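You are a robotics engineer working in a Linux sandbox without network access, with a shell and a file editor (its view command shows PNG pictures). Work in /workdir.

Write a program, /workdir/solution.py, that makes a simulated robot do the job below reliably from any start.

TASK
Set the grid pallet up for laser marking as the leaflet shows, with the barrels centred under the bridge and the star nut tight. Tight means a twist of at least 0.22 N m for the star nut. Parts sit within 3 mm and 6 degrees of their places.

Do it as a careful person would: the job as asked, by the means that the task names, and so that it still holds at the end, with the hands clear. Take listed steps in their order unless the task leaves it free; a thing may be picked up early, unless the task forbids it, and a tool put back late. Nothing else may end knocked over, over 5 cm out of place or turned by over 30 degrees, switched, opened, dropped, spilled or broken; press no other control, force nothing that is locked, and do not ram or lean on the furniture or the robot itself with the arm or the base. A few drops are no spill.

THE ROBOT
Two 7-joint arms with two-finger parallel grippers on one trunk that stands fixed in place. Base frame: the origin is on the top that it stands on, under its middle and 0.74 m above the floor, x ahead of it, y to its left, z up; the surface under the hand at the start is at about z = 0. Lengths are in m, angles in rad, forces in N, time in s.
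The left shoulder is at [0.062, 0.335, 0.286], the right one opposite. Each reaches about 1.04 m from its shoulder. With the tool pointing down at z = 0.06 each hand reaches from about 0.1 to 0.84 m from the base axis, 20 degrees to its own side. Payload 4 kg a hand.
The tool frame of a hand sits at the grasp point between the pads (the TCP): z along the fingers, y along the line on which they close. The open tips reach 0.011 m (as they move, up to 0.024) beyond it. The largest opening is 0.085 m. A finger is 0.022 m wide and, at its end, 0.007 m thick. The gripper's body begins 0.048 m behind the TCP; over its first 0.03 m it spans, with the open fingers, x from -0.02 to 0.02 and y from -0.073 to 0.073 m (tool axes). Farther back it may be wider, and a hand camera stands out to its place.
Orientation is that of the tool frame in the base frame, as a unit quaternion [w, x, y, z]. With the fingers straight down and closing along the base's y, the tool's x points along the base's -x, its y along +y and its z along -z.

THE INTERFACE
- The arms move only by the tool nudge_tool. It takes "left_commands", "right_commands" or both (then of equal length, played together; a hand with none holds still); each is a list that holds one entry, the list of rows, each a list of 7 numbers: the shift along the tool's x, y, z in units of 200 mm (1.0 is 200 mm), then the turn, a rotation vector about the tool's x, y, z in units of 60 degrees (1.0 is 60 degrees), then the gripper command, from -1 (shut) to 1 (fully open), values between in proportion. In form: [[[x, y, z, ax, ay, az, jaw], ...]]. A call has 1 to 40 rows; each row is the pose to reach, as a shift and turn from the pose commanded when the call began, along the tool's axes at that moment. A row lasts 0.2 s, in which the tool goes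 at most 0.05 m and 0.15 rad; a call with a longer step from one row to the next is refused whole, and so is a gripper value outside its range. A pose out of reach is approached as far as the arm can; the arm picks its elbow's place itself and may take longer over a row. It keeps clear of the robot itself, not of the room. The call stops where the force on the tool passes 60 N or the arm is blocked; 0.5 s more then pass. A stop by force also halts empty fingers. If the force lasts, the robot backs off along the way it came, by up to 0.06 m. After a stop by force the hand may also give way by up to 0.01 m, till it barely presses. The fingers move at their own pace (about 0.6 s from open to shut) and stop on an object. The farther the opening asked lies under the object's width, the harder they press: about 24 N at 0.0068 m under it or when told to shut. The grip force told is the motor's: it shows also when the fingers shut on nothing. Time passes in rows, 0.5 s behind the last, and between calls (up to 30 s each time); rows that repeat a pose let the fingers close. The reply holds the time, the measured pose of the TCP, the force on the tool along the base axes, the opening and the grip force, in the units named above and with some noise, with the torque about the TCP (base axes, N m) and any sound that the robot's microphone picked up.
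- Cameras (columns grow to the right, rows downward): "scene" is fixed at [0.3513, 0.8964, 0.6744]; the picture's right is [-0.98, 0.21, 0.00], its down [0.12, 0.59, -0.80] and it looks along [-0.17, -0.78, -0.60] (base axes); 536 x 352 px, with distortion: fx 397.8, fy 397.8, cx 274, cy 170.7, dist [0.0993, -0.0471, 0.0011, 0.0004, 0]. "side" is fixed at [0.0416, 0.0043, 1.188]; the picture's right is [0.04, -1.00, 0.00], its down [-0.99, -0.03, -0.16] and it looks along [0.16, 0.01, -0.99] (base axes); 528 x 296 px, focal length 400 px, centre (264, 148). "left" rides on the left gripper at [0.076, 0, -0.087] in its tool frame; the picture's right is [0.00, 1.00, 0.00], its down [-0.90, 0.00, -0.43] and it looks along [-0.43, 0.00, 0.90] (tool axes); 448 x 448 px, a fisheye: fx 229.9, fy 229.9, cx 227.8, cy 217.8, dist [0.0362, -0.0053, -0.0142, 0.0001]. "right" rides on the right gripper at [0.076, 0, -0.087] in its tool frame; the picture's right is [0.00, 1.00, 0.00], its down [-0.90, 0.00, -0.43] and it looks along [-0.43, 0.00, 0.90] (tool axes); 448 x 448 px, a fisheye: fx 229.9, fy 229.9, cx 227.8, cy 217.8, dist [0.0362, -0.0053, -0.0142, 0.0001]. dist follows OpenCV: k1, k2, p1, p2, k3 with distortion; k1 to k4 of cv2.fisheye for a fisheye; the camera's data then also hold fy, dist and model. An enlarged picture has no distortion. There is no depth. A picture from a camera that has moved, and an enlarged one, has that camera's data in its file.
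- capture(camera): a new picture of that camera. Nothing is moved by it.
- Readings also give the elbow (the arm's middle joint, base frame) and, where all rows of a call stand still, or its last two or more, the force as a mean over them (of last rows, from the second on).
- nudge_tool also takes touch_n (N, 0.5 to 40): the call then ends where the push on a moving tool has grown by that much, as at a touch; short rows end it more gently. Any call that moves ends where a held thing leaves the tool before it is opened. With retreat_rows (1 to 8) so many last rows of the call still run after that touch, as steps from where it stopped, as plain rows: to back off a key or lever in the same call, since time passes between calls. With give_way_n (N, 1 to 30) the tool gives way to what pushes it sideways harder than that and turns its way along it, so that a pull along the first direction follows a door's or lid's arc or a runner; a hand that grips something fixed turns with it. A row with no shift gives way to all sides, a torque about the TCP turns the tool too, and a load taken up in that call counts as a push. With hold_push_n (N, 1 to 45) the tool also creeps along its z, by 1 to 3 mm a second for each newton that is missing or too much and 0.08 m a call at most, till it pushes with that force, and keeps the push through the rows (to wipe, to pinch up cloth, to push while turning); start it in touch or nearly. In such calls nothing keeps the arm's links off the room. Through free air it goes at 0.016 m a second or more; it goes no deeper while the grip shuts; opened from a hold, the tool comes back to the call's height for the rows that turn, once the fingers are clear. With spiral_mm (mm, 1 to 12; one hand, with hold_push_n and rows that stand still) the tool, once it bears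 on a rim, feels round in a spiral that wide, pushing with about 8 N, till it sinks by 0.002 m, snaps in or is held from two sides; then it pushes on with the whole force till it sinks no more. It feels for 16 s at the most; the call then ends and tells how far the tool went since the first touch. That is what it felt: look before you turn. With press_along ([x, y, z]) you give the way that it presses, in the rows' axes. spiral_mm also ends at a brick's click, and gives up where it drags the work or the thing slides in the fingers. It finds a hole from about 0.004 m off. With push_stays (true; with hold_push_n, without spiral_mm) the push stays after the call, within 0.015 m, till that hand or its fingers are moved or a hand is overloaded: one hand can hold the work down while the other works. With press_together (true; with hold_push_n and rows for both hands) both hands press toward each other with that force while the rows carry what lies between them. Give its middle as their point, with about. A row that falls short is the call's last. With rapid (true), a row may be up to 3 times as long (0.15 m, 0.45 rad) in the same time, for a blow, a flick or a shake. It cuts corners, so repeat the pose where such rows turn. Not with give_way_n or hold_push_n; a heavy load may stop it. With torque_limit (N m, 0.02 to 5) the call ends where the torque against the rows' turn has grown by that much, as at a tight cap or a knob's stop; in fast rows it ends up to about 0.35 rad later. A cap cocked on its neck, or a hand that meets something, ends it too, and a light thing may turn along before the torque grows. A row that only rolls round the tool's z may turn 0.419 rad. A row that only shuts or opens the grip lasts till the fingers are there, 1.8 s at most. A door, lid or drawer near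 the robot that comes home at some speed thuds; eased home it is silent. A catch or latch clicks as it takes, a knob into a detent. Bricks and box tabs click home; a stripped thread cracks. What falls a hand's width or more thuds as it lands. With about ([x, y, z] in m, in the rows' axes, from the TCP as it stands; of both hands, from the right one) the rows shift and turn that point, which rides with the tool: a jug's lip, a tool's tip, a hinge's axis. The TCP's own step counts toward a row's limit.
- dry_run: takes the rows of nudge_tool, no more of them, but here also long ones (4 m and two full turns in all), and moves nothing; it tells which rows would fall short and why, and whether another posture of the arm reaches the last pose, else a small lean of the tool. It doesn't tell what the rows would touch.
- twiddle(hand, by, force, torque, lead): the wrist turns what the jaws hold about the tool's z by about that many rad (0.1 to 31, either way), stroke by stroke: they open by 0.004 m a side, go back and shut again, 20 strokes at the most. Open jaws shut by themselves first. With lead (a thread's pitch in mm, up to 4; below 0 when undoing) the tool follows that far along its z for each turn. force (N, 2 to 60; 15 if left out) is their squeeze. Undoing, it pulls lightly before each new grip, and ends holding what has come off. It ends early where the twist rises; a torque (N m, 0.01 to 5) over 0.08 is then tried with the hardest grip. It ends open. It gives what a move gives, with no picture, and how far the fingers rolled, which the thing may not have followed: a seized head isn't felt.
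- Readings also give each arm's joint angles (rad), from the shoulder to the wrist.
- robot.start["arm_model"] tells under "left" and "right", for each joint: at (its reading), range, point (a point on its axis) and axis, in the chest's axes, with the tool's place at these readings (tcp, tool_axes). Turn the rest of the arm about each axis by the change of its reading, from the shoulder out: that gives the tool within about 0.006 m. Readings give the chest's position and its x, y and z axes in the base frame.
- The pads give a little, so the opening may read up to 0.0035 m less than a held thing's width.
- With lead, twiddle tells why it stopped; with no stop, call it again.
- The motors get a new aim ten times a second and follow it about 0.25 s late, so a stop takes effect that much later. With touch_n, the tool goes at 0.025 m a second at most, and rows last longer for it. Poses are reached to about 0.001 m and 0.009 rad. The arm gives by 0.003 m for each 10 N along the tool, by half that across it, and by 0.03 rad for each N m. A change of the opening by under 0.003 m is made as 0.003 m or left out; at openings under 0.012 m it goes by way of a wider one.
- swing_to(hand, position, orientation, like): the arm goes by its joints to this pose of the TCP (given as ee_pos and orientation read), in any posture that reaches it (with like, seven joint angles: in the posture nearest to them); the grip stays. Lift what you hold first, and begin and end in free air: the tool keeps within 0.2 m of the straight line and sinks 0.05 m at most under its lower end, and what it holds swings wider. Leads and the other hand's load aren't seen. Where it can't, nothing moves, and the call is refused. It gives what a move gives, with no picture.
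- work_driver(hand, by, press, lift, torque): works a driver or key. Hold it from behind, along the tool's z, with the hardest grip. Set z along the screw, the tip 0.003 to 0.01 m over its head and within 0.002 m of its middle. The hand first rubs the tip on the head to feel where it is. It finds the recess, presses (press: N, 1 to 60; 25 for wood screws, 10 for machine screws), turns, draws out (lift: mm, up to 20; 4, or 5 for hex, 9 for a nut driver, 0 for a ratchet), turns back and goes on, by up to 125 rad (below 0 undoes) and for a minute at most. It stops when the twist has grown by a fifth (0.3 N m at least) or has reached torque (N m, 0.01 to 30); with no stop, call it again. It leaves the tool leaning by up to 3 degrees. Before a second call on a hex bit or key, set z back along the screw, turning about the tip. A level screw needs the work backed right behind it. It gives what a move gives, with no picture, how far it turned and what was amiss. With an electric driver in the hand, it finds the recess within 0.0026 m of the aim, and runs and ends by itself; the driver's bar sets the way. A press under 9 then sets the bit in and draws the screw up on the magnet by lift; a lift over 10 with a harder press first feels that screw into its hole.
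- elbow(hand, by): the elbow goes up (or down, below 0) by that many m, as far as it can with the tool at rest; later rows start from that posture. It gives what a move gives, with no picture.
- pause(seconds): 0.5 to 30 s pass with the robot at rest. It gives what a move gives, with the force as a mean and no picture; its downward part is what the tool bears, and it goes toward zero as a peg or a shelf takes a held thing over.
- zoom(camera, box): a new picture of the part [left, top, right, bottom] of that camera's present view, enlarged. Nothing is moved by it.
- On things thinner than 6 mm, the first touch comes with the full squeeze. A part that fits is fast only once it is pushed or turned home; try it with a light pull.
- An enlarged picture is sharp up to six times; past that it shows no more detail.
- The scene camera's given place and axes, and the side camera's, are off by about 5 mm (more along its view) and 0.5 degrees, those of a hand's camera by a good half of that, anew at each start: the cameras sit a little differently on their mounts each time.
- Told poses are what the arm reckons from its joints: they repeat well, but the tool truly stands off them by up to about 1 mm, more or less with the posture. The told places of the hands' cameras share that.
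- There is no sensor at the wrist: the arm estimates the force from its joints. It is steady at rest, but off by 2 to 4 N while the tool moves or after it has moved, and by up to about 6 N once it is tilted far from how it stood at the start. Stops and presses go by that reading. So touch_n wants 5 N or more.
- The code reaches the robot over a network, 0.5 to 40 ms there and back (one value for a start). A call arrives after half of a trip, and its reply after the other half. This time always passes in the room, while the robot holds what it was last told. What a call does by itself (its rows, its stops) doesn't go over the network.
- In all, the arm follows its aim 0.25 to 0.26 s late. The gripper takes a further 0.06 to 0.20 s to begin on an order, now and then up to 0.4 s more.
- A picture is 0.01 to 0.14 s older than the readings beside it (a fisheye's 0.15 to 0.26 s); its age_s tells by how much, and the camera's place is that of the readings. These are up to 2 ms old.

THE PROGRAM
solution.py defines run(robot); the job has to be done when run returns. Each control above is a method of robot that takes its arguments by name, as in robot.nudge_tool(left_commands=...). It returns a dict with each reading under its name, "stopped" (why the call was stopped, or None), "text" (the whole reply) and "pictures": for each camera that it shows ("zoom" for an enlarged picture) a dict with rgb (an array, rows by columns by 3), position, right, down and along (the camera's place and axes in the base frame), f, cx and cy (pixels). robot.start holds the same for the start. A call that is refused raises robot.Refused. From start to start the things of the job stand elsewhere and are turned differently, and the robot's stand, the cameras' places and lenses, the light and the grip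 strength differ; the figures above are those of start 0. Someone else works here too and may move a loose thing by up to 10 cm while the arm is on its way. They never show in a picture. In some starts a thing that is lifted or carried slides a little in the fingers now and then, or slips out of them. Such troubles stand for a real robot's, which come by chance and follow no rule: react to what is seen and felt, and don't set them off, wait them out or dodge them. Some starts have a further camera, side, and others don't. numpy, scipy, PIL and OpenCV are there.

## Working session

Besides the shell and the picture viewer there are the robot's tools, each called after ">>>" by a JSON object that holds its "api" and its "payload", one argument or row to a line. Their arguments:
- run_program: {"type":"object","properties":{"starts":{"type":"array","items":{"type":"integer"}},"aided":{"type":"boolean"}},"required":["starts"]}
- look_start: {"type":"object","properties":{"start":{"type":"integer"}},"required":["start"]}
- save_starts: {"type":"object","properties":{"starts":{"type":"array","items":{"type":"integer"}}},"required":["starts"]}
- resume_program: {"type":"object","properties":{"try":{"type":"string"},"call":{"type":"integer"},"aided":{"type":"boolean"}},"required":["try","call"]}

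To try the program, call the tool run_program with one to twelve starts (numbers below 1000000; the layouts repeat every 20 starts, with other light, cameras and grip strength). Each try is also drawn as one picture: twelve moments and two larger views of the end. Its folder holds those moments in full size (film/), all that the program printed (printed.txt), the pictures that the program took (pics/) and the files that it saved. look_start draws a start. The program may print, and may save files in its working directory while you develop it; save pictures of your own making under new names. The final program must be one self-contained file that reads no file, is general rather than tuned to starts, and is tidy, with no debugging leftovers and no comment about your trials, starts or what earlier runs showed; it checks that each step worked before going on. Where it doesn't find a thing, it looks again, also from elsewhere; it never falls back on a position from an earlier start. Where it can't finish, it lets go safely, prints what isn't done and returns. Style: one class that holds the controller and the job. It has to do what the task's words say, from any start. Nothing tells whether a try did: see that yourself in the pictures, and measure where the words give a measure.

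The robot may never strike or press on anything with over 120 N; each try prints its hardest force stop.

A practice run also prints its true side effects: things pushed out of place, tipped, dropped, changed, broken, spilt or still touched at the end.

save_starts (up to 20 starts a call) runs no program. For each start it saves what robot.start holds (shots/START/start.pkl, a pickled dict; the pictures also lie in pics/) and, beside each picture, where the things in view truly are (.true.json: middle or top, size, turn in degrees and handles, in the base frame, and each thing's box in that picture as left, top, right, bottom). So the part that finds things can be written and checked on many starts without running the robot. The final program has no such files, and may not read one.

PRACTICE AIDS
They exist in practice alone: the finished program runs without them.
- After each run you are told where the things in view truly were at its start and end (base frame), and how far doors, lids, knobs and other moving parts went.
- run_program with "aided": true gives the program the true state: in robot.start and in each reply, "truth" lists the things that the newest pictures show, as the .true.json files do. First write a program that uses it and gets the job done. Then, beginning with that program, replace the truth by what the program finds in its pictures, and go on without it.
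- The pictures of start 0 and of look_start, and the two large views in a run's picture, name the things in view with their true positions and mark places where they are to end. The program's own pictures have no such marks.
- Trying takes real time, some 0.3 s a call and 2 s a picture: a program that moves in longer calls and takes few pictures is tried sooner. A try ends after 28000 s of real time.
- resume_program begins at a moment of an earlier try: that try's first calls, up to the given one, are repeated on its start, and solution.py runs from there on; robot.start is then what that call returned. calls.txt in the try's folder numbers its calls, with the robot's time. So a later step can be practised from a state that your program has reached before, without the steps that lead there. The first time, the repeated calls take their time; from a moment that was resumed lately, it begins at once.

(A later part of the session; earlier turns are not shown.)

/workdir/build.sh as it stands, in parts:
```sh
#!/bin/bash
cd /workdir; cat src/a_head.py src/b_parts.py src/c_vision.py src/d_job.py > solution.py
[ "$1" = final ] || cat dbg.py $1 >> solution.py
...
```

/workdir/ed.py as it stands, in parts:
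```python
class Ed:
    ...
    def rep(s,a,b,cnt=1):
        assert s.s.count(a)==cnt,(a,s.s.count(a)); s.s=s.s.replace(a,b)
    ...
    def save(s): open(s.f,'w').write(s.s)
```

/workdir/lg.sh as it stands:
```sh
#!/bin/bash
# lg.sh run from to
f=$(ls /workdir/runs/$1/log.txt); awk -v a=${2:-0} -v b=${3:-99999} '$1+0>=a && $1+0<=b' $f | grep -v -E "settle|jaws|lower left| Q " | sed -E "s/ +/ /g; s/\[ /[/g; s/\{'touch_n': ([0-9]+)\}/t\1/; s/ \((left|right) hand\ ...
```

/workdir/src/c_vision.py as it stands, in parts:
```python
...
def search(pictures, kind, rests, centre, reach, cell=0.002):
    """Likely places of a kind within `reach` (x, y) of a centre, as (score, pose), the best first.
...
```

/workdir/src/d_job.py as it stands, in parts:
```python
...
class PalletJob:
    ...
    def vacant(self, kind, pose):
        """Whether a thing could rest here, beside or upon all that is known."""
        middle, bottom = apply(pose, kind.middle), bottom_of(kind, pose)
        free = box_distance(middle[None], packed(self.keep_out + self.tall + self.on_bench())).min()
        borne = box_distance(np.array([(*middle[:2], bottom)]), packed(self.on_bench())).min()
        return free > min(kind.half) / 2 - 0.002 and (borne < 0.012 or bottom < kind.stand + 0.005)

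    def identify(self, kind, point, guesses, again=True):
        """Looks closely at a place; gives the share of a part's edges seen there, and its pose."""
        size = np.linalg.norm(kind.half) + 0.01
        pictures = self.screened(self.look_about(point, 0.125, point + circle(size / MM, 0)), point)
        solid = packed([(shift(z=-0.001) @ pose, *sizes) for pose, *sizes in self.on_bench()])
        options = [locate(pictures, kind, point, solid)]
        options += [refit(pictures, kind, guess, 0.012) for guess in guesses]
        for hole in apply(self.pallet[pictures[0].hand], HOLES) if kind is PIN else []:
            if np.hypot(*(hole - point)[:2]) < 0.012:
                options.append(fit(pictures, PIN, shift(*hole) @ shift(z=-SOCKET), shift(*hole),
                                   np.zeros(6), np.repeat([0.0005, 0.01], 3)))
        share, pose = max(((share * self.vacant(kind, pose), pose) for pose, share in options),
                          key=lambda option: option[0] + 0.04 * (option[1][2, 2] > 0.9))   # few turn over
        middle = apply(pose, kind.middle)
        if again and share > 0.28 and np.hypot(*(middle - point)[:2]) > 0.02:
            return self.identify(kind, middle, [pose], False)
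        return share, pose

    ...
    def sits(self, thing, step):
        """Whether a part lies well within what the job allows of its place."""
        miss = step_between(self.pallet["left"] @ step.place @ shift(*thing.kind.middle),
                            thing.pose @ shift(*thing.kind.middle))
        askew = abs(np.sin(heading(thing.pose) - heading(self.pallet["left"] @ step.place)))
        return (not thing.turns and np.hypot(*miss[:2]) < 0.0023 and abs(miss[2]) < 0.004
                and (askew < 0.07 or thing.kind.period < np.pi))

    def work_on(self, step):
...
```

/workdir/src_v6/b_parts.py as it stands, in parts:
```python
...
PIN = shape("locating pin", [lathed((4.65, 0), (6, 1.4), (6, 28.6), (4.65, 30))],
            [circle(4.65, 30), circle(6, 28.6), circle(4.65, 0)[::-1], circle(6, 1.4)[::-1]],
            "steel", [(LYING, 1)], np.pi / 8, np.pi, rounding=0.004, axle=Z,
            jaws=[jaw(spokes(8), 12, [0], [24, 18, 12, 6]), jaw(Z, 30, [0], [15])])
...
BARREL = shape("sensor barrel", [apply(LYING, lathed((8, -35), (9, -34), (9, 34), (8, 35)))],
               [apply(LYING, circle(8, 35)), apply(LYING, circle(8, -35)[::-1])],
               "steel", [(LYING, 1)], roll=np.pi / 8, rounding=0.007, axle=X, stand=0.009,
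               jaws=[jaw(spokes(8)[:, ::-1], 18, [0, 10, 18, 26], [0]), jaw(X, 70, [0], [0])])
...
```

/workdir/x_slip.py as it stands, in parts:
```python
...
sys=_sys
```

>>> {"api": "run_program", "payload": {
  "starts": [148,150,145,149,151,152,154,157],
  "aided": true
}}

```text
start 148: the program ran to its end; ended at 1918 s after 896 calls; force stops 0; side effects: none; picture: runs/036_start148/film.png
truly, at the start (base frame, m): locating pin middle [0.404, 0.279, 0.015], turned 91.0 degrees; locating pin middle [0.2, 0.188, 0.015], turned -125.0 degrees; locating pin middle [0.377, 0.33, 0.015], turned 127.0 degrees; locating pin middle [0.233, 0.055, 0.015], turned 163.0 degrees; sensor barrel middle [0.29, -0.247, 0.018], turned -90.0 degrees; sensor barrel middle [0.29, -0.299, 0.018], turned -90.0 degrees; plate nest middle [0.457, 0.421, 0.013], turned 122.0 degrees; vee block middle [0.596, 0.422, 0.014], turned 70.0 degrees; blank tag middle [0.29, -0.153, 0.016], turned -90.0 degrees; clamp bridge middle [0.232, -0.03, 0.01], turned 130.0 degrees; star nut middle [0.107, -0.218, 0.013], turned 82.0 degrees; leaflet middle [0.597, 0.022, 0.133], turned -92.0 degrees
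truly, at the end (base frame, m): locating pin middle [0.39, 0.12, 0.023], turned -10.0 degrees; locating pin middle [0.39, 0.0, 0.023], turned 136.0 degrees; sensor barrel middle [0.39, 0.089, 0.052], turned -89.0 degrees; sensor barrel middle [0.39, 0.029, 0.052], turned 91.0 degrees; plate nest middle [0.31, 0.121, 0.033], turned 90.0 degrees; vee block middle [0.39, 0.059, 0.034], turned 91.0 degrees; blank tag middle [0.31, 0.12, 0.044], turned -90.0 degrees; clamp bridge middle [0.39, 0.06, 0.061], turned 90.0 degrees; star nut middle [0.39, 0.06, 0.083], turned -72.0 degrees

start 150: the program ran to its end; ended at 3139 s after 1233 calls; force stops 0; side effects: none; picture: runs/036_start150/film.png
truly, at the start (base frame, m): locating pin middle [0.464, 0.339, 0.015], turned 174.0 degrees; locating pin middle [0.507, 0.491, 0.015], turned -166.0 degrees; locating pin middle [0.455, 0.292, 0.015], turned -143.0 degrees; locating pin middle [0.546, 0.37, 0.015], turned 121.0 degrees; sensor barrel middle [0.29, -0.247, 0.018], turned -90.0 degrees; sensor barrel middle [0.29, -0.299, 0.018], turned -90.0 degrees; plate nest middle [0.309, 0.33, 0.013], turned -104.0 degrees; vee block middle [0.339, 0.553, 0.014], turned 73.0 degrees; blank tag middle [0.293, -0.162, 0.016], turned -87.0 degrees; clamp bridge middle [0.15, -0.074, 0.01], turned -35.0 degrees; star nut middle [0.162, -0.282, 0.013], turned -32.0 degrees; leaflet middle [0.61, 0.037, 0.133], turned -86.0 degrees
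truly, at the end (base frame, m): locating pin middle [0.39, 0.0, 0.023], turned 177.0 degrees; locating pin middle [0.39, 0.12, 0.023], turned -169.0 degrees; sensor barrel middle [0.391, 0.091, 0.053], turned -90.0 degrees; sensor barrel middle [0.392, 0.025, 0.057], turned -127.0 degrees; plate nest middle [0.309, 0.121, 0.033], turned -90.0 degrees; vee block middle [0.391, 0.061, 0.034], turned 90.0 degrees; blank tag middle [0.309, 0.121, 0.044], turned -90.0 degrees; clamp bridge middle [0.358, 0.039, 0.03], turned 90.0 degrees; star nut middle [0.162, -0.282, 0.013], turned -32.0 degrees
Not done: the clamp bridge could not be put in its place. Still to be set up: clamp bridge, star nut.

start 145: the program ran to its end; ended at 1331 s after 615 calls; force stops 0; side effects: none; picture: runs/036_start145/film.png
truly, at the start (base frame, m): locating pin middle [0.159, 0.211, 0.015], turned 159.0 degrees; locating pin middle [0.423, 0.171, 0.015], turned -138.0 degrees; locating pin middle [0.207, 0.379, 0.015], turned -129.0 degrees; locating pin middle [0.161, 0.122, 0.015], turned -19.0 degrees; sensor barrel middle [0.29, -0.347, 0.018], turned -90.0 degrees; sensor barrel middle [0.29, -0.399, 0.018], turned -90.0 degrees; plate nest middle [0.331, 0.253, 0.013], turned -106.0 degrees; vee block middle [0.47, 0.288, 0.014], turned -56.0 degrees; blank tag middle [0.289, -0.261, 0.016], turned -88.0 degrees; clamp bridge middle [0.192, -0.469, 0.01], turned -40.0 degrees; star nut middle [0.418, -0.25, 0.013], turned 52.0 degrees; leaflet middle [0.62, -0.057, 0.133], turned -91.0 degrees
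truly, at the end (base frame, m): locating pin middle [0.31, -0.02, 0.023], turned -68.0 degrees; locating pin middle [0.39, -0.1, 0.023], turned -149.0 degrees; locating pin middle [0.31, 0.06, 0.023], turned 17.0 degrees; locating pin middle [0.39, 0.02, 0.023], turned 82.0 degrees; sensor barrel middle [0.39, -0.009, 0.052], turned -90.0 degrees; sensor barrel middle [0.39, -0.069, 0.052], turned -90.0 degrees; plate nest middle [0.31, 0.02, 0.033], turned -90.0 degrees; vee block middle [0.39, -0.039, 0.034], turned 90.0 degrees; blank tag middle [0.31, 0.02, 0.044], turned -90.0 degrees; clamp bridge middle [0.39, -0.04, 0.061], turned 90.0 degrees; star nut middle [0.39, -0.04, 0.083], turned -150.0 degrees

start 149: the program ran to its end; ended at 1019 s after 478 calls; force stops 0; side effects: none; picture: runs/036_start149/film.png
truly, at the start (base frame, m): locating pin middle [0.14, 0.352, 0.015], turned -58.0 degrees; locating pin middle [0.224, 0.116, 0.015], turned 49.0 degrees; locating pin middle [0.219, 0.231, 0.015], turned -36.0 degrees; locating pin middle [0.101, 0.197, 0.015], turned -116.0 degrees; sensor barrel middle [0.29, -0.347, 0.018], turned -90.0 degrees; sensor barrel middle [0.29, -0.399, 0.018], turned -90.0 degrees; plate nest middle [0.354, 0.217, 0.013], turned -71.0 degrees; vee block middle [0.391, 0.396, 0.014], turned -145.0 degrees; blank tag middle [0.29, -0.253, 0.016], turned -90.0 degrees; clamp bridge middle [0.349, -0.149, 0.011], turned -2.0 degrees; star nut middle [0.151, -0.138, 0.013], turned -136.0 degrees; leaflet middle [0.569, 0.066, 0.133], turned -92.0 degrees
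truly, at the end (base frame, m): locating pin middle [0.31, 0.06, 0.023], turned 15.0 degrees; locating pin middle [0.39, -0.1, 0.023], turned -25.0 degrees; sensor barrel middle [0.39, -0.01, 0.052], turned -90.0 degrees; sensor barrel middle [0.39, -0.07, 0.052], turned 90.0 degrees; plate nest middle [0.31, 0.02, 0.033], turned 90.0 degrees; vee block middle [0.39, -0.04, 0.034], turned 90.0 degrees; blank tag middle [0.31, 0.019, 0.044], turned -90.0 degrees; clamp bridge middle [0.39, -0.041, 0.061], turned 90.0 degrees; star nut middle [0.39, -0.04, 0.083], turned 107.0 degrees

start 151: the program ran to its end; ended at 4154 s after 1601 calls; force stops 0; side effects: none; picture: runs/036_start151/film.png
truly, at the start (base frame, m): locating pin middle [0.314, -0.009, 0.015], turned -31.0 degrees; locating pin middle [0.474, -0.129, 0.015], turned -158.0 degrees; locating pin middle [0.413, -0.026, 0.015], turned 75.0 degrees; locating pin middle [0.09, -0.085, 0.015], turned -83.0 degrees; sensor barrel middle [0.29, -0.547, 0.018], turned -90.0 degrees; sensor barrel middle [0.29, -0.599, 0.018], turned -90.0 degrees; plate nest middle [0.108, 0.19, 0.013], turned -96.0 degrees; vee block middle [0.5, 0.147, 0.014], turned -4.0 degrees; blank tag middle [0.29, -0.453, 0.016], turned -90.0 degrees; clamp bridge middle [0.417, -0.67, 0.01], turned 171.0 degrees; star nut middle [0.427, -0.474, 0.013], turned -89.0 degrees; leaflet middle [0.599, -0.195, 0.133], turned -89.0 degrees
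truly, at the end (base frame, m): sensor barrel middle [0.389, -0.27, 0.053], turned -90.0 degrees; sensor barrel middle [0.391, -0.21, 0.053], turned 90.0 degrees; plate nest middle [0.309, -0.18, 0.033], turned 90.0 degrees; vee block middle [0.39, -0.24, 0.034], turned -90.0 degrees; blank tag middle [0.309, -0.179, 0.044], turned 90.0 degrees; clamp bridge middle [0.368, -0.296, 0.04], turned -7.0 degrees; star nut middle [0.427, -0.474, 0.013], turned -89.0 degrees
Not done: the clamp bridge could not be put in its place. Still to be set up: clamp bridge, star nut.

start 152: the program ran to its end; ended at 2725 s after 1153 calls; force stops 0; side effects: none; picture: runs/036_start152/film.png
truly, at the start (base frame, m): locating pin middle [0.368, 0.249, 0.015], turned 99.0 degrees; locating pin middle [0.422, 0.042, 0.015], turned -126.0 degrees; locating pin middle [0.19, 0.293, 0.015], turned 22.0 degrees; locating pin middle [0.452, 0.18, 0.015], turned 106.0 degrees; sensor barrel middle [0.29, -0.447, 0.018], turned -90.0 degrees; sensor barrel middle [0.29, -0.499, 0.018], turned -90.0 degrees; plate nest middle [0.1, 0.12, 0.013], turned -27.0 degrees; vee block middle [0.406, 0.087, 0.014], turned -179.0 degrees; blank tag middle [0.29, -0.353, 0.016], turned -90.0 degrees; clamp bridge middle [0.383, -0.301, 0.01], turned 68.0 degrees; star nut middle [0.18, -0.385, 0.013], turned 5.0 degrees; leaflet middle [0.613, -0.12, 0.133], turned -92.0 degrees
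truly, at the end (base frame, m): locating pin middle [0.39, -0.08, 0.023], turned -160.0 degrees; locating pin middle [0.31, -0.12, 0.023], turned -160.0 degrees; locating pin middle [0.39, -0.2, 0.023], turned 34.0 degrees; locating pin middle [0.31, -0.04, 0.023], turned 146.0 degrees; sensor barrel middle [0.391, -0.11, 0.052], turned -90.0 degrees; sensor barrel middle [0.388, -0.17, 0.052], turned -90.0 degrees; plate nest middle [0.309, -0.079, 0.033], turned 90.0 degrees; vee block middle [0.39, -0.14, 0.034], turned -90.0 degrees; blank tag middle [0.312, -0.079, 0.046], turned 90.0 degrees; clamp bridge middle [0.391, -0.14, 0.061], turned -89.0 degrees; star nut middle [0.39, -0.14, 0.083], turned -74.0 degrees

start 154: the program ran to its end; ended at 1133 s after 551 calls; force stops 0; side effects: none; picture: runs/036_start154/film.png
truly, at the start (base frame, m): locating pin middle [0.305, 0.121, 0.015], turned 77.0 degrees; locating pin middle [0.183, -0.17, 0.015], turned -94.0 degrees; locating pin middle [0.261, -0.097, 0.015], turned 159.0 degrees; locating pin middle [0.221, 0.113, 0.015], turned 149.0 degrees; sensor barrel middle [0.29, -0.447, 0.018], turned -90.0 degrees; sensor barrel middle [0.29, -0.499, 0.018], turned -90.0 degrees; plate nest middle [0.076, 0.145, 0.013], turned 59.0 degrees; vee block middle [0.457, 0.127, 0.014], turned 102.0 degrees; blank tag middle [0.291, -0.36, 0.016], turned -86.0 degrees; clamp bridge middle [0.16, -0.406, 0.01], turned 113.0 degrees; star nut middle [0.364, -0.293, 0.013], turned -108.0 degrees; leaflet middle [0.575, -0.263, 0.133], turned -88.0 degrees
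truly, at the end (base frame, m): locating pin middle [0.39, -0.08, 0.023], turned 133.0 degrees; locating pin middle [0.31, -0.04, 0.023], turned -83.0 degrees; locating pin middle [0.31, -0.12, 0.023], turned 80.0 degrees; locating pin middle [0.39, -0.2, 0.023], turned 161.0 degrees; sensor barrel middle [0.39, -0.11, 0.052], turned -90.0 degrees; sensor barrel middle [0.391, -0.17, 0.052], turned -90.0 degrees; plate nest middle [0.31, -0.08, 0.033], turned 90.0 degrees; vee block middle [0.39, -0.14, 0.034], turned 90.0 degrees; blank tag middle [0.31, -0.08, 0.044], turned -90.0 degrees; clamp bridge middle [0.39, -0.14, 0.061], turned -90.0 degrees; star nut middle [0.39, -0.14, 0.083], turned -71.0 degrees

start 157: the program ran to its end; ended at 1038 s after 499 calls; force stops 0; side effects: none; picture: runs/036_start157/film.png
truly, at the start (base frame, m): locating pin middle [0.511, 0.288, 0.015], turned -87.0 degrees; locating pin middle [0.202, 0.245, 0.015], turned 68.0 degrees; locating pin middle [0.352, 0.428, 0.015], turned 173.0 degrees; locating pin middle [0.481, 0.339, 0.015], turned 169.0 degrees; sensor barrel middle [0.29, -0.347, 0.018], turned -90.0 degrees; sensor barrel middle [0.29, -0.399, 0.018], turned -90.0 degrees; plate nest middle [0.37, 0.246, 0.013], turned -94.0 degrees; vee block middle [0.157, 0.131, 0.014], turned 12.0 degrees; blank tag middle [0.29, -0.253, 0.016], turned -90.0 degrees; clamp bridge middle [0.22, -0.095, 0.01], turned -71.0 degrees; star nut middle [0.511, -0.308, 0.013], turned -33.0 degrees; leaflet middle [0.587, -0.014, 0.133], turned -92.0 degrees
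truly, at the end (base frame, m): locating pin middle [0.31, 0.06, 0.023], turned 169.0 degrees; locating pin middle [0.31, -0.02, 0.023], turned 138.0 degrees; locating pin middle [0.39, -0.1, 0.023], turned 163.0 degrees; locating pin middle [0.39, 0.02, 0.023], turned 91.0 degrees; sensor barrel middle [0.391, -0.01, 0.052], turned -90.0 degrees; sensor barrel middle [0.39, -0.07, 0.052], turned -90.0 degrees; plate nest middle [0.309, 0.02, 0.033], turned -90.0 degrees; vee block middle [0.39, -0.04, 0.034], turned -90.0 degrees; blank tag middle [0.309, 0.019, 0.044], turned -90.0 degrees; clamp bridge middle [0.39, -0.041, 0.061], turned -90.0 degrees; star nut middle [0.39, -0.04, 0.083], turned -72.0 degrees
```

```bash
cd /workdir; python3 sm.py 036 | cut -c1-1300
```

```text
036_start145 put 11 elb 0.26 t 1330.5 INJECT:pin@196 SLIP:pin@196 LOST:pin@213 loc.55 DET@240 STOP@307 TRAVEL:False@310 SLIP:pin@310 LOST:pin@326 loc.71 SPIRAL@416 INJECT:blo@484 SLIP:blo@484 LOST:blo@507 loc.52 INJECT:nut@803 SLIP:nut@803 LOST:nut@804 loc.73 DET@884 LOST:nut@919 loc.73 DET@959 
036_start148 put 11 elb 0.27 t 1917.9 STOP@121 TRAVEL:False@124 SLIP:pin@124 LOST:pin@140 loc.26 loc.00 loc.28 loc.23 loc.14 INJECT:pin@372 SLIP:pin@372 LOST:pin@373 loc.41 DET@412 INJECT:pin@519 SLIP:pin@519 LOST:pin@542 loc.39 loc.27 loc.26 loc.59 DET@657 loc.19 loc.00 loc.54 DET@853 INJECT:blo@971 SLIP:blo@971 LOST:blo@986 loc.71 DET@1027 INJECT:nes@1243 SLIP:nes@1243 LOST:nes@1244 loc.72 INJECT:tag@1334 SLIP:tag@1334 LOST:tag@1336 loc.92 DET@1374 INJECT:bar@1468 SLIP:bar@1468 LOST:bar@1484 loc.63 
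036_start149 put 11 elb 0.33 t 1018.9 SLIP:pin@195 STOP@195 LOST:pin@195 loc.65 STOP@316 SLIP:blo@317 LOST:blo@319 loc.50 INJECT:bar@554 SLIP:bar@554 LOST:bar@556 loc.59 DET@627 
036_start150 put 10 elb 0.31 t 3139.4 INJECT:pin@127 SLIP:pin@127 LOST:pin@128 loc.29 loc.39 loc.49 INJECT:pin@329 SLIP:pin@329 LOST:pin@330 loc.63 INJECT:blo@416 SLIP:blo@416 LOST:blo@418 loc.60 LOST:blo@470 loc.59 SPIRAL@535 INJECT:nes@591 SLIP:nes@591 LOST:nes@592 loc.69 DET@622 SPIRAL@730 INJECT:bri@847 SLIP:bri@847 LOST:bri@862 loc.79 LOST:bar@936 loc.73 DET@1006 LOST:bri@1036 loc.10 loc.11 loc.78 DET@1145 LOST:bri@1191 loc.49 loc.64 LOST:bri@1310 loc.21 loc.21 loc.22 loc.80 DET@1453 LOST:bri@1496 loc.36 loc.78 loc.79 DET@1592 LOST:bri@1640 loc.05 loc.33 loc.78 DET@1741 LOST:bri@1807 loc.12 loc.18 loc.08 loc.19 loc.10 NOPLAN:bri@1964 LOST:bri@1964 loc.10 loc.79 loc.80 DET@2074 LOST:bri@2118 loc.23 loc.08 loc.58 loc.76 DET@2240 LOST:bri@2283 loc.18 loc.79 NOPLAN:bri@2341 LOST:bri@2341 loc.23 loc.06 loc.21 loc.18 loc.26 loc.45 loc.37 loc.50 loc.28 loc.38 loc.19 loc.44 loc.77 DET@2843 LOST:bri@2916 loc.69 loc.79 DET@2975 LOST:bri@3033 loc.10 loc.06 loc.78 Not done: the clamp bridge could not be put in its place. Still to be set up: clamp bridge, star nut.
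036_start151 put 9 elb 0.46 t 4154.2 INJECT:pin@119 SLIP:pin@119 LOST:pin@145 loc.28 loc.34 loc.23 loc.54 DET@246 SPIRAL@324 SPIRAL@407 INJECT:pin@446 SLIP:pin@446 LOST:pin@469 loc.65 DET@496 LOST:blo@587 loc.60 INJECT:bar@760 SLIP:bar@760 LOST:bar@776 loc.14 loc.18 loc.15 loc.45 loc.24 loc.67 INJECT:bri@1136 SLIP:bri@1136 LOST:bri@1151 loc.17 loc.27 loc.16 loc.24 loc.87 DET@1342 LOST:bri@1349 loc.86 loc.17 loc.36 loc.62 loc.19 loc.41 loc.87 LOST:bri@1630 loc.84 loc.88 loc.10 loc.24 loc.33 LOST:bri@1838 loc.83 loc.15 loc.87 loc.10 loc.70 loc.86 LOST:bri@2090 loc.12 loc.23 loc.23 loc.25 loc.84 LOST:bri@2300 loc.18 loc.86 loc.07 loc.08 loc.63 loc.87 DET@2486 LOST:bri@2521 loc.18 loc.28 loc.24 loc.30 loc.63 loc.87 DET@2704 LOST:bri@2728 loc.34 loc.82 loc.17 loc.05 loc.07 loc.05 loc.35 loc.35 loc.19 loc.09 loc.05 DET@3097 LOST:bri@3119 loc.36 loc.34 loc.33 loc.35 loc.36 DET@3262 LOST:bri@3291 loc.38 loc.35 loc.36 loc.06 loc.03 loc.36 loc.35 loc.09 loc.33 loc.33 loc.43 loc.14 DET@3720 LOST:bri@3752 loc.09 loc.22 loc.85 loc.59 loc.84 loc.58 loc.85 loc.39 loc.49 loc.84 Not done: the clamp bridge could not be put in its place. Still to be set up: clamp bridge, star nut.
036_start152 put 11 elb 0.39 t 2724.9 INJECT:pin@214 SLIP:pin@214 LOST:pin@216 loc.67 DET@265 LOST:pin@341 loc.00 loc.67 DET@415 LOST:pin@471 loc.27 loc.00 loc.20 loc.00 loc.17 loc.31 loc.00 loc.15 loc.00 loc.28 loc.28 loc.00 loc.11 loc.56 loc.63 DET@1010 INJECT:pin@1139 SLIP:pin@1139 LOST:pin@1156 loc.25 loc.00 loc.09 loc.43 INJECT:nes@1356 SLIP:nes@1356 LOST:nes@1380 loc.67 DET@1420 STOP@1477 SLIP:nes@1478 LOST:nes@1480 loc.72 INJECT:tag@1583 SLIP:tag@1583 LOST:tag@1584 loc.91 DET@1634 INJECT:bri@1814 SLIP:bri@1814 LOST:bri@1829 loc.10 loc.21 loc.27 loc.32 loc.11 DET@2035 LOST:bri@2088 loc.53 loc.78 DET@2168 INJECT:nut@2326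 SLIP:nut@2326 LOST:nut@2327 loc.75 DET@2430 
036_start154 put 11 elb 0.36 t 1133.3 SPIRAL@137 INJECT:nes@319 SLIP:nes@319 LOST:nes@321 loc.71 STOP@398 SLIP:nes@400 LOST:nes@402 loc.72 INJECT:bri@633 SLIP:bri@633 LOST:bri@634 loc.05 loc.45 loc.33 SPIRAL@765 INJECT:nut@792 SLIP:nut@792 LOST:nut@793 loc.70 DET@849 
036_start157 put 11 elb 0 t 1038.2 INJECT:pin@201 SLIP:pin@201 LOST:pin@202 loc.69 INJECT:blo@330 SLIP:blo@330 LOST:blo@331 loc.61 INJECT:bar@533 SLIP:bar@533 LOST:bar@549 loc.20 loc.69 DET@630 
```

```bash
cd /workdir && ./lg.sh 036_start151 1136 1900 190 | grep -v "pallet share" | grep -v "TRAVEL.*True" | grep -E "plan|locate|LOST|nudge|sought|SEEK|SLIP" | head -40;  ./lg.sh 036_start151 1342 1350 190
```

```text
1136.4 SLIP clamp bridge tool [384.5 -255.1 136.8]
1151.1 LOST clamp bridge at [390.7 -239.7 62.5]
1164.6 SEEK#5 clamp bridge truth [([368, -296, 40], -7.0, 13)]
1178.9 locate#210 bridge at [390.7 -239.7 62.5] share 0.17 [381.9 -261.2 32.7] yaw 76.9 tilt 118.5| true [368. -296. 40.] yaw -7.0 tilt 13
1207.2 locate#211 bridge at [344.5 -183.1 30. ] share 0.27 [351.9 -216.9 91.4] yaw -129.2 tilt 79.9| true [368. -296. 40.] yaw -7.0 tilt 13
1243.0 locate#236 bridge at [344.5 -207.1 30. ] share 0.16 [337.8 -246.5 105.7] yaw 133.3 tilt 86.1| true [368. -296. 40.] yaw -7.0 tilt 13
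1277.3 locate#261 bridge at [344.5 -149.1 30. ] share 0.24 [354.8 -184.6 85.1] yaw -126.7 tilt 77.8| true [368. -296. 40.] yaw -7.0 tilt 13
1311.2 locate#282 bridge at [380.5 -293.1 49.5] share 0.87 [369.4 -296. 40.5] yaw 172.8 tilt 13.5| true [368. -296. 40.] yaw -7.0 tilt 13
1311.2 sought br[345 -177 48]T2 nu[429 -474 12]
1342.7 plan clamp bridge DETOUR [393.3 63.7] cost 5.5 right lean 0.60>-0.97 w 20 open 40 grip [-10.1 0. -12.9] q7 -0.4 2.5 cpu 2.0
1349.8 LOST clamp bridge at [345.4 -177.2 48.2]
1364.1 SEEK#6 clamp bridge truth [([368, -296, 40], -7.0, 13)]
1379.0 locate#312 bridge at [371.4 -297.2 49.5] share 0.86 [369.4 -296. 40.1] yaw 172.8 tilt 13.4| true [368. -296. 40.] yaw -7.0 tilt 13
1412.1 locate#329 bridge at [345.4 -177.2 48.2] share 0.17 [340.4 -181.5 13.3] yaw -94.0 tilt 94.1| true [368. -296. 40.] yaw -7.0 tilt 13
1444.7 locate#346 bridge at [419.4 -271.2 30. ] share 0.36 [405.5 -289.8 87.9] yaw -88.2 tilt 86.5| true [368. -296. 40.] yaw -7.0 tilt 13
1476.6 locate#363 bridge at [405.5 -289.8 87.9] share 0.62 [374.9 -296.6 41.5] yaw 172.8 tilt 13.3| true [368. -296. 40.] yaw -7.0 tilt 13
1505.7 locate#368 bridge at [419.4 -217.2 30. ] share 0.19 [426.6 -248. 117.9] yaw -115.4 tilt 86.4| true [368. -296. 40.] yaw -7.0 tilt 13
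1548.6 locate#393 bridge at [327.4 -269.2 30. ] share 0.41 [357.6 -292.3 44.8] yaw -6.7 tilt 70.8| true [368. -296. 40.] yaw -7.0 tilt 13
1592.0 locate#398 bridge at [357.6 -292.3 44.8] share 0.87 [369.2 -296.1 40.2] yaw 172.8 tilt 13.5| true [368. -296. 40.] yaw -7.0 tilt 13
1592.0 sought br[367 -293 48] nu[429 -474 12]
1592.0 plan clamp bridge FINAL cost 4.3 left lean -0.12>-0.12 w 20 open 40 grip [-32.1 0. 38. ] q7 -1.0 0.6 cpu 1.9
1622.2 plan clamp bridge FINAL cost 3.3 left lean -0.00>-0.00 w 20 open 40 grip [-30. 0. 36.8] q7 -1.0 0.5 cpu 1.3
1625.7 nudge t8 -> [336.9 -293.6 75.6] F [1.4, -3.5, 0.4] w 40.3 
1630.9 LOST clamp bridge at [367.1 -296.9 48.2]
1655.7 SEEK#7 clamp bridge truth [([368, -296, 40], -7.0, 13)]
1669.7 locate#404 bridge at [367.1 -296.9 48.2] share 0.84 [369.4 -296.1 40.4] yaw 172.8 tilt 13.5| true [368. -296. 40.] yaw -7.0 tilt 13
1702.7 locate#421 bridge at [393.1 -312.9 50. ] share 0.88 [369.7 -296.1 40.4] yaw 172.8 tilt 13.6| true [368. -296. 40.] yaw -7.0 tilt 13
1732.8 locate#426 bridge at [381.1 -140.9 30. ] share 0.10 [346.3 -160.6 117.4] yaw -71.7 tilt 87.5| true [368. -296. 40.] yaw -7.0 tilt 13
1761.0 locate#431 bridge at [353.1 -262.9 30. ] share 0.24 [351.5 -279.8 68.5] yaw -102.8 tilt 90.4| true [368. -296. 40.] yaw -7.0 tilt 13
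1792.9 locate#436 bridge at [421.1 -266.9 30. ] share 0.33 [405.8 -288.9 86.9] yaw -88.9 tilt 86.6| true [368. -296. 40.] yaw -7.0 tilt 13
1792.9 sought br[367 -294 48] nu[429 -474 12]
1792.9 plan clamp bridge FINAL cost 4.0 left lean -0.00>-0.00 w 20 open 40 grip [-30. 0. 36.8] q7 -1.0 0.5 cpu 1.7
1827.0 plan clamp bridge FINAL cost 4.0 left lean -0.25>-0.25 w 20 open 40 grip [-34.4 0. 38.8] q7 -1.3 0.8 cpu 1.8
1833.0 nudge t8 -> [334.3 -293.6 76.9] F [1.2, -1.8, 0.4] w 40.1 
1838.2 LOST clamp bridge at [368.1 -297. 48. ]
1860.4 SEEK#8 clamp bridge truth [([368, -296, 40], -7.0, 13)]
1874.4 locate#450 bridge at [368.1 -297. 48. ] share 0.83 [369.2 -296.3 40.4] yaw 172.8 tilt 13.5| true [368. -296. 40.] yaw -7.0 tilt 13
1342.7 fit#299 nk tag share 0.22 step [-0. 0.2 0. -0.5 0.1 -1.4] [310. -178.3 43.2] yaw 89.6 tilt 0.7| true [309. -179. 44.] yaw 90.0 tilt 0
1342.7 fit#300 nk tag share 0.90 step [-0. -0.2 -0. 1.2 -0.2 0. ] [310. -178.8 43.2] yaw 89.7 tilt 0.7| true [309. -179. 44.] yaw 90.0 tilt 0
1342.7 fit#301 nk tag share 0.97 step [0. -0. -0.1 0.3 1.3 -0.2] [310. -178.6 43.1] yaw 89.7 tilt 0.6| true [309. -179. 44.] yaw 90.0 tilt 0
1342.7 fit#302 nk tag x3 share 0.70 step [-0.2 0.5 -0.2 -2.3 0.3 0.2] [310. -178.6 43.2] yaw 89.7 tilt 0.7| true [309. -179. 44.] yaw 90.0 tilt 0
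1342.7 fit#303 barrel share 0.83 step [0. 0.1 -0.2 1.1 -0.5 0.4] [389.3 -269.6 52.6] yaw -0.3 tilt 0.7| true [389. -270. 53.] yaw -90.0 tilt 90
1342.7 fit#304 barrel share 0.68 step [0.2 -0.2 -0. 0.1 -0.4 -1.4] [389.5 -269.9 52.7] yaw -0.4 tilt 0.6| true [389. -270. 53.] yaw -90.0 tilt 90
1342.7 fit#305 barrel share 0.80 step [-0.1 0. -0. 0. -0.4 -0.4] [389.2 -269.6 52.7] yaw -0.4 tilt 0.6| true [389. -270. 53.] yaw -90.0 tilt 90
1342.7 fit#306 barrel x3 share 0.77 step [-1.3 0.5 -0.7 4.5 -3. -5.1] [389.3 -269.7 52.8] yaw -0.3 tilt 0.6| true [389. -270. 53.] yaw -90.0 tilt 90
1342.7 fit#307 barrel share 0.83 step [-0. 0.1 -0.1 0.5 0.3 -0.8] [391.7 -209.6 52.7] yaw 179.8 tilt 0.3| true [391. -210. 53.] yaw 90.0 tilt 90
1342.7 fit#308 barrel share 0.71 step [0.2 -0.3 -0. 0.1 -0.3 0.6] [391.9 -210. 52.8] yaw 179.9 tilt 0.3| true [391. -210. 53.] yaw 90.0 tilt 90
1342.7 fit#309 barrel share 0.79 step [-0.1 0.2 -0. -0.1 -0.4 -0.5] [391.6 -209.5 52.7] yaw 179.8 tilt 0.3| true [391. -210. 53.] yaw 90.0 tilt 90
1342.7 fit#310 barrel x3 share 0.77 step [0.2 0.5 -0.6 0.5 0.5 -3.5] [391.7 -209.7 52.8] yaw 179.8 tilt 0.3| true [391. -210. 53.] yaw 90.0 tilt 90
1342.7 plan clamp bridge DETOUR [393.3 63.7] cost 5.5 right lean 0.60>-0.97 w 20 open 40 grip [-10.1 0. -12.9] q7 -0.4 2.5 cpu 2.0
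1349.8 fit#311 bridge share 0.36 step [0.1 -1. 0. -0.2 0.1 10.3] [345.4 -178.3 48.2] yaw -90.3 tilt 180.0| true [368. -296. 40.] yaw -7.0 tilt 13
1349.8 LOST clamp bridge at [345.4 -177.2 48.2]
```

```bash
cd /workdir && grep -E "tag (x3 )?share|PUT blank|REVIEW|SLIP" runs/036_start152/log.txt | sed -E "s/ +/ /g; s/\[ /[/g" | awk '$1>1630' | grep -E "x3|PUT|REVIEW|SLIP|^ ?17" | cut -c1-190
```

```text
1634.7 fit#327 nk tag x3 share 0.30 step [0.2 8.1 0.7 23.1 -6.9 85.1] [313.3 -231.9 22.2] yaw -85.1 tilt 1.4| true [314. -240. 18.] yaw -90.0 tilt 18
1634.7 fit#331 nk tag x3 share 0.35 step [-1.9 3.9 -1.1 13.5 -13.6 91. ] [311.2 -234.1 14.4] yaw -84.8 tilt 1.1| true [314. -240. 18.] yaw -90.0 tilt 18
1634.7 fit#335 nk tag x3 share 0.44 step [0.5 3.5 1.1 -4.4 10.8 21.9] [311.6 -236.5 2.6] yaw -88.7 tilt 0.7| true [314. -240. 18.] yaw -90.0 tilt 18
1634.7 REVIEW
1713.9 PUT blank tag tries 4
1779.8 REVIEW
1794.8 fit#358 nk tag x3 share 0.93 step [-0.4 -0.2 0.6 -4.6 -5.7 0.2] [309.1 -79.5 44.1] yaw -89.4 tilt 0.4| true [309. -80. 44.] yaw 90.0 tilt 0
1814.4 SLIP clamp bridge tool [389.1 -139. 126. ]
1990.3 REVIEW
2021.5 fit#445 nk tag x3 share 0.94 step [0.1 0.1 -0.2 2.6 11.9 2.1] [309.3 -79.4 43.9] yaw -89.3 tilt 0.4| true [309. -80. 44.] yaw 90.0 tilt 0
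2326.2 SLIP star nut tool [314.9 -187.5 116. ]
2377.7 REVIEW
2416.4 fit#512 nk tag x3 share 0.91 step [2.1 0.5 2.5 2.8 -68.8 -5.1] [311.4 -78.9 46.5] yaw -89.6 tilt 3.6| true [312. -79. 46.] yaw 90.0 tilt 5
```

```bash
cd /workdir && cat > /tmp/e4.py <<'EOF'
import sys,re; sys.path.insert(0,'/workdir')
from ed import Ed
e=Ed('src/d_job.py')
e.rep('''        share, pose = max(((share * self.vacant(kind, pose), pose) for pose, share in options),
                          key=lambda option: option[0] + 0.04 * (option[1][2, 2] > 0.9))   # few turn over
''','''        plain = np.inf if kind in (PIN, BARREL) else 0.6       # no other thing passes for it so well
        share, pose = max(((share * (share > plain or self.vacant(kind, pose)), pose)
                           for pose, share in options),
                          key=lambda option: option[0] + 0.04 * (option[1][2, 2] > 0.9))   # few turn over
''')
e.rep('''        return (not thing.turns and np.hypot(*miss[:2]) < 0.0023 and abs(miss[2]) < 0.004
                and (askew < 0.07 or thing.kind.period < np.pi))
''','''        aslant = np.abs(thing.pose[2, :2] * thing.kind.half[:2]).max()
        return (not thing.turns and np.hypot(*miss[:2]) < 0.0023 and abs(miss[2]) < 0.004
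                and aslant < 0.0014 and (askew < 0.07 or thing.kind.period < np.pi))
''')
e.save()
EOF
python3 /tmp/e4.py && ./build.sh && grep -h -E "(tag|barrel|bridge|block|nest) x3 share" runs/033*/log.txt runs/036*/log.txt runs/035*/log.txt | sed -E "s/ +/ /g; s/\[ /[/g" | python3 -c "
import sys,re,collections
D=collections.defaultdict(list)
for l in sys.stdin:
    m=re.search(r'(\w+) x3 share ([\d.]+) .*\] \[([-\d. ]+)\] yaw \S+ tilt ([\d.]+)\| true \[([-\d. ]+)\] yaw \S+ tilt (\d+)',l)
    if not m: continue
    k,sh,p,t,q,tt=m.groups(); z=float(q.split()[2]); pz=float(p.split()[2])
    Z={'tag':44,'barrel':52.5,'bridge':61.5,'block':34,'nest':33}[k]
    if float(sh)>.45 and abs(z-Z)<1.1 and abs(pz-Z)<4 and int(tt) in (0,90,180): D[k].append(min(float(t),180-float(t)))
for k,v in D.items(): print(k,len(v),sorted(v)[-8:])
"
```

```text
1594 solution.py
block 2 [0.1, 0.8]
tag 31 [1.0, 1.0, 1.2, 1.2, 1.3, 1.4, 1.5, 1.6]
barrel 55 [0.5, 0.5, 0.5, 0.6, 0.6, 0.6, 0.6, 0.9]
bridge 5 [0.3, 0.3, 1.0, 1.7, 2.0]
```

```bash
cd /workdir && cat > /tmp/e5.py <<'EOF'
import sys,re; sys.path.insert(0,'/workdir')
from ed import Ed
e=Ed('src/d_job.py')
e.rep('''        aslant = np.abs(thing.pose[2, :2] * thing.kind.half[:2]).max()
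''','')
e.rep('''aslant < 0.0014 and''','''np.hypot(*thing.pose[2, :2]) < 0.05 and''')
e.save()
EOF
python3 /tmp/e5.py && ./build.sh
```

```text
1593 solution.py
```

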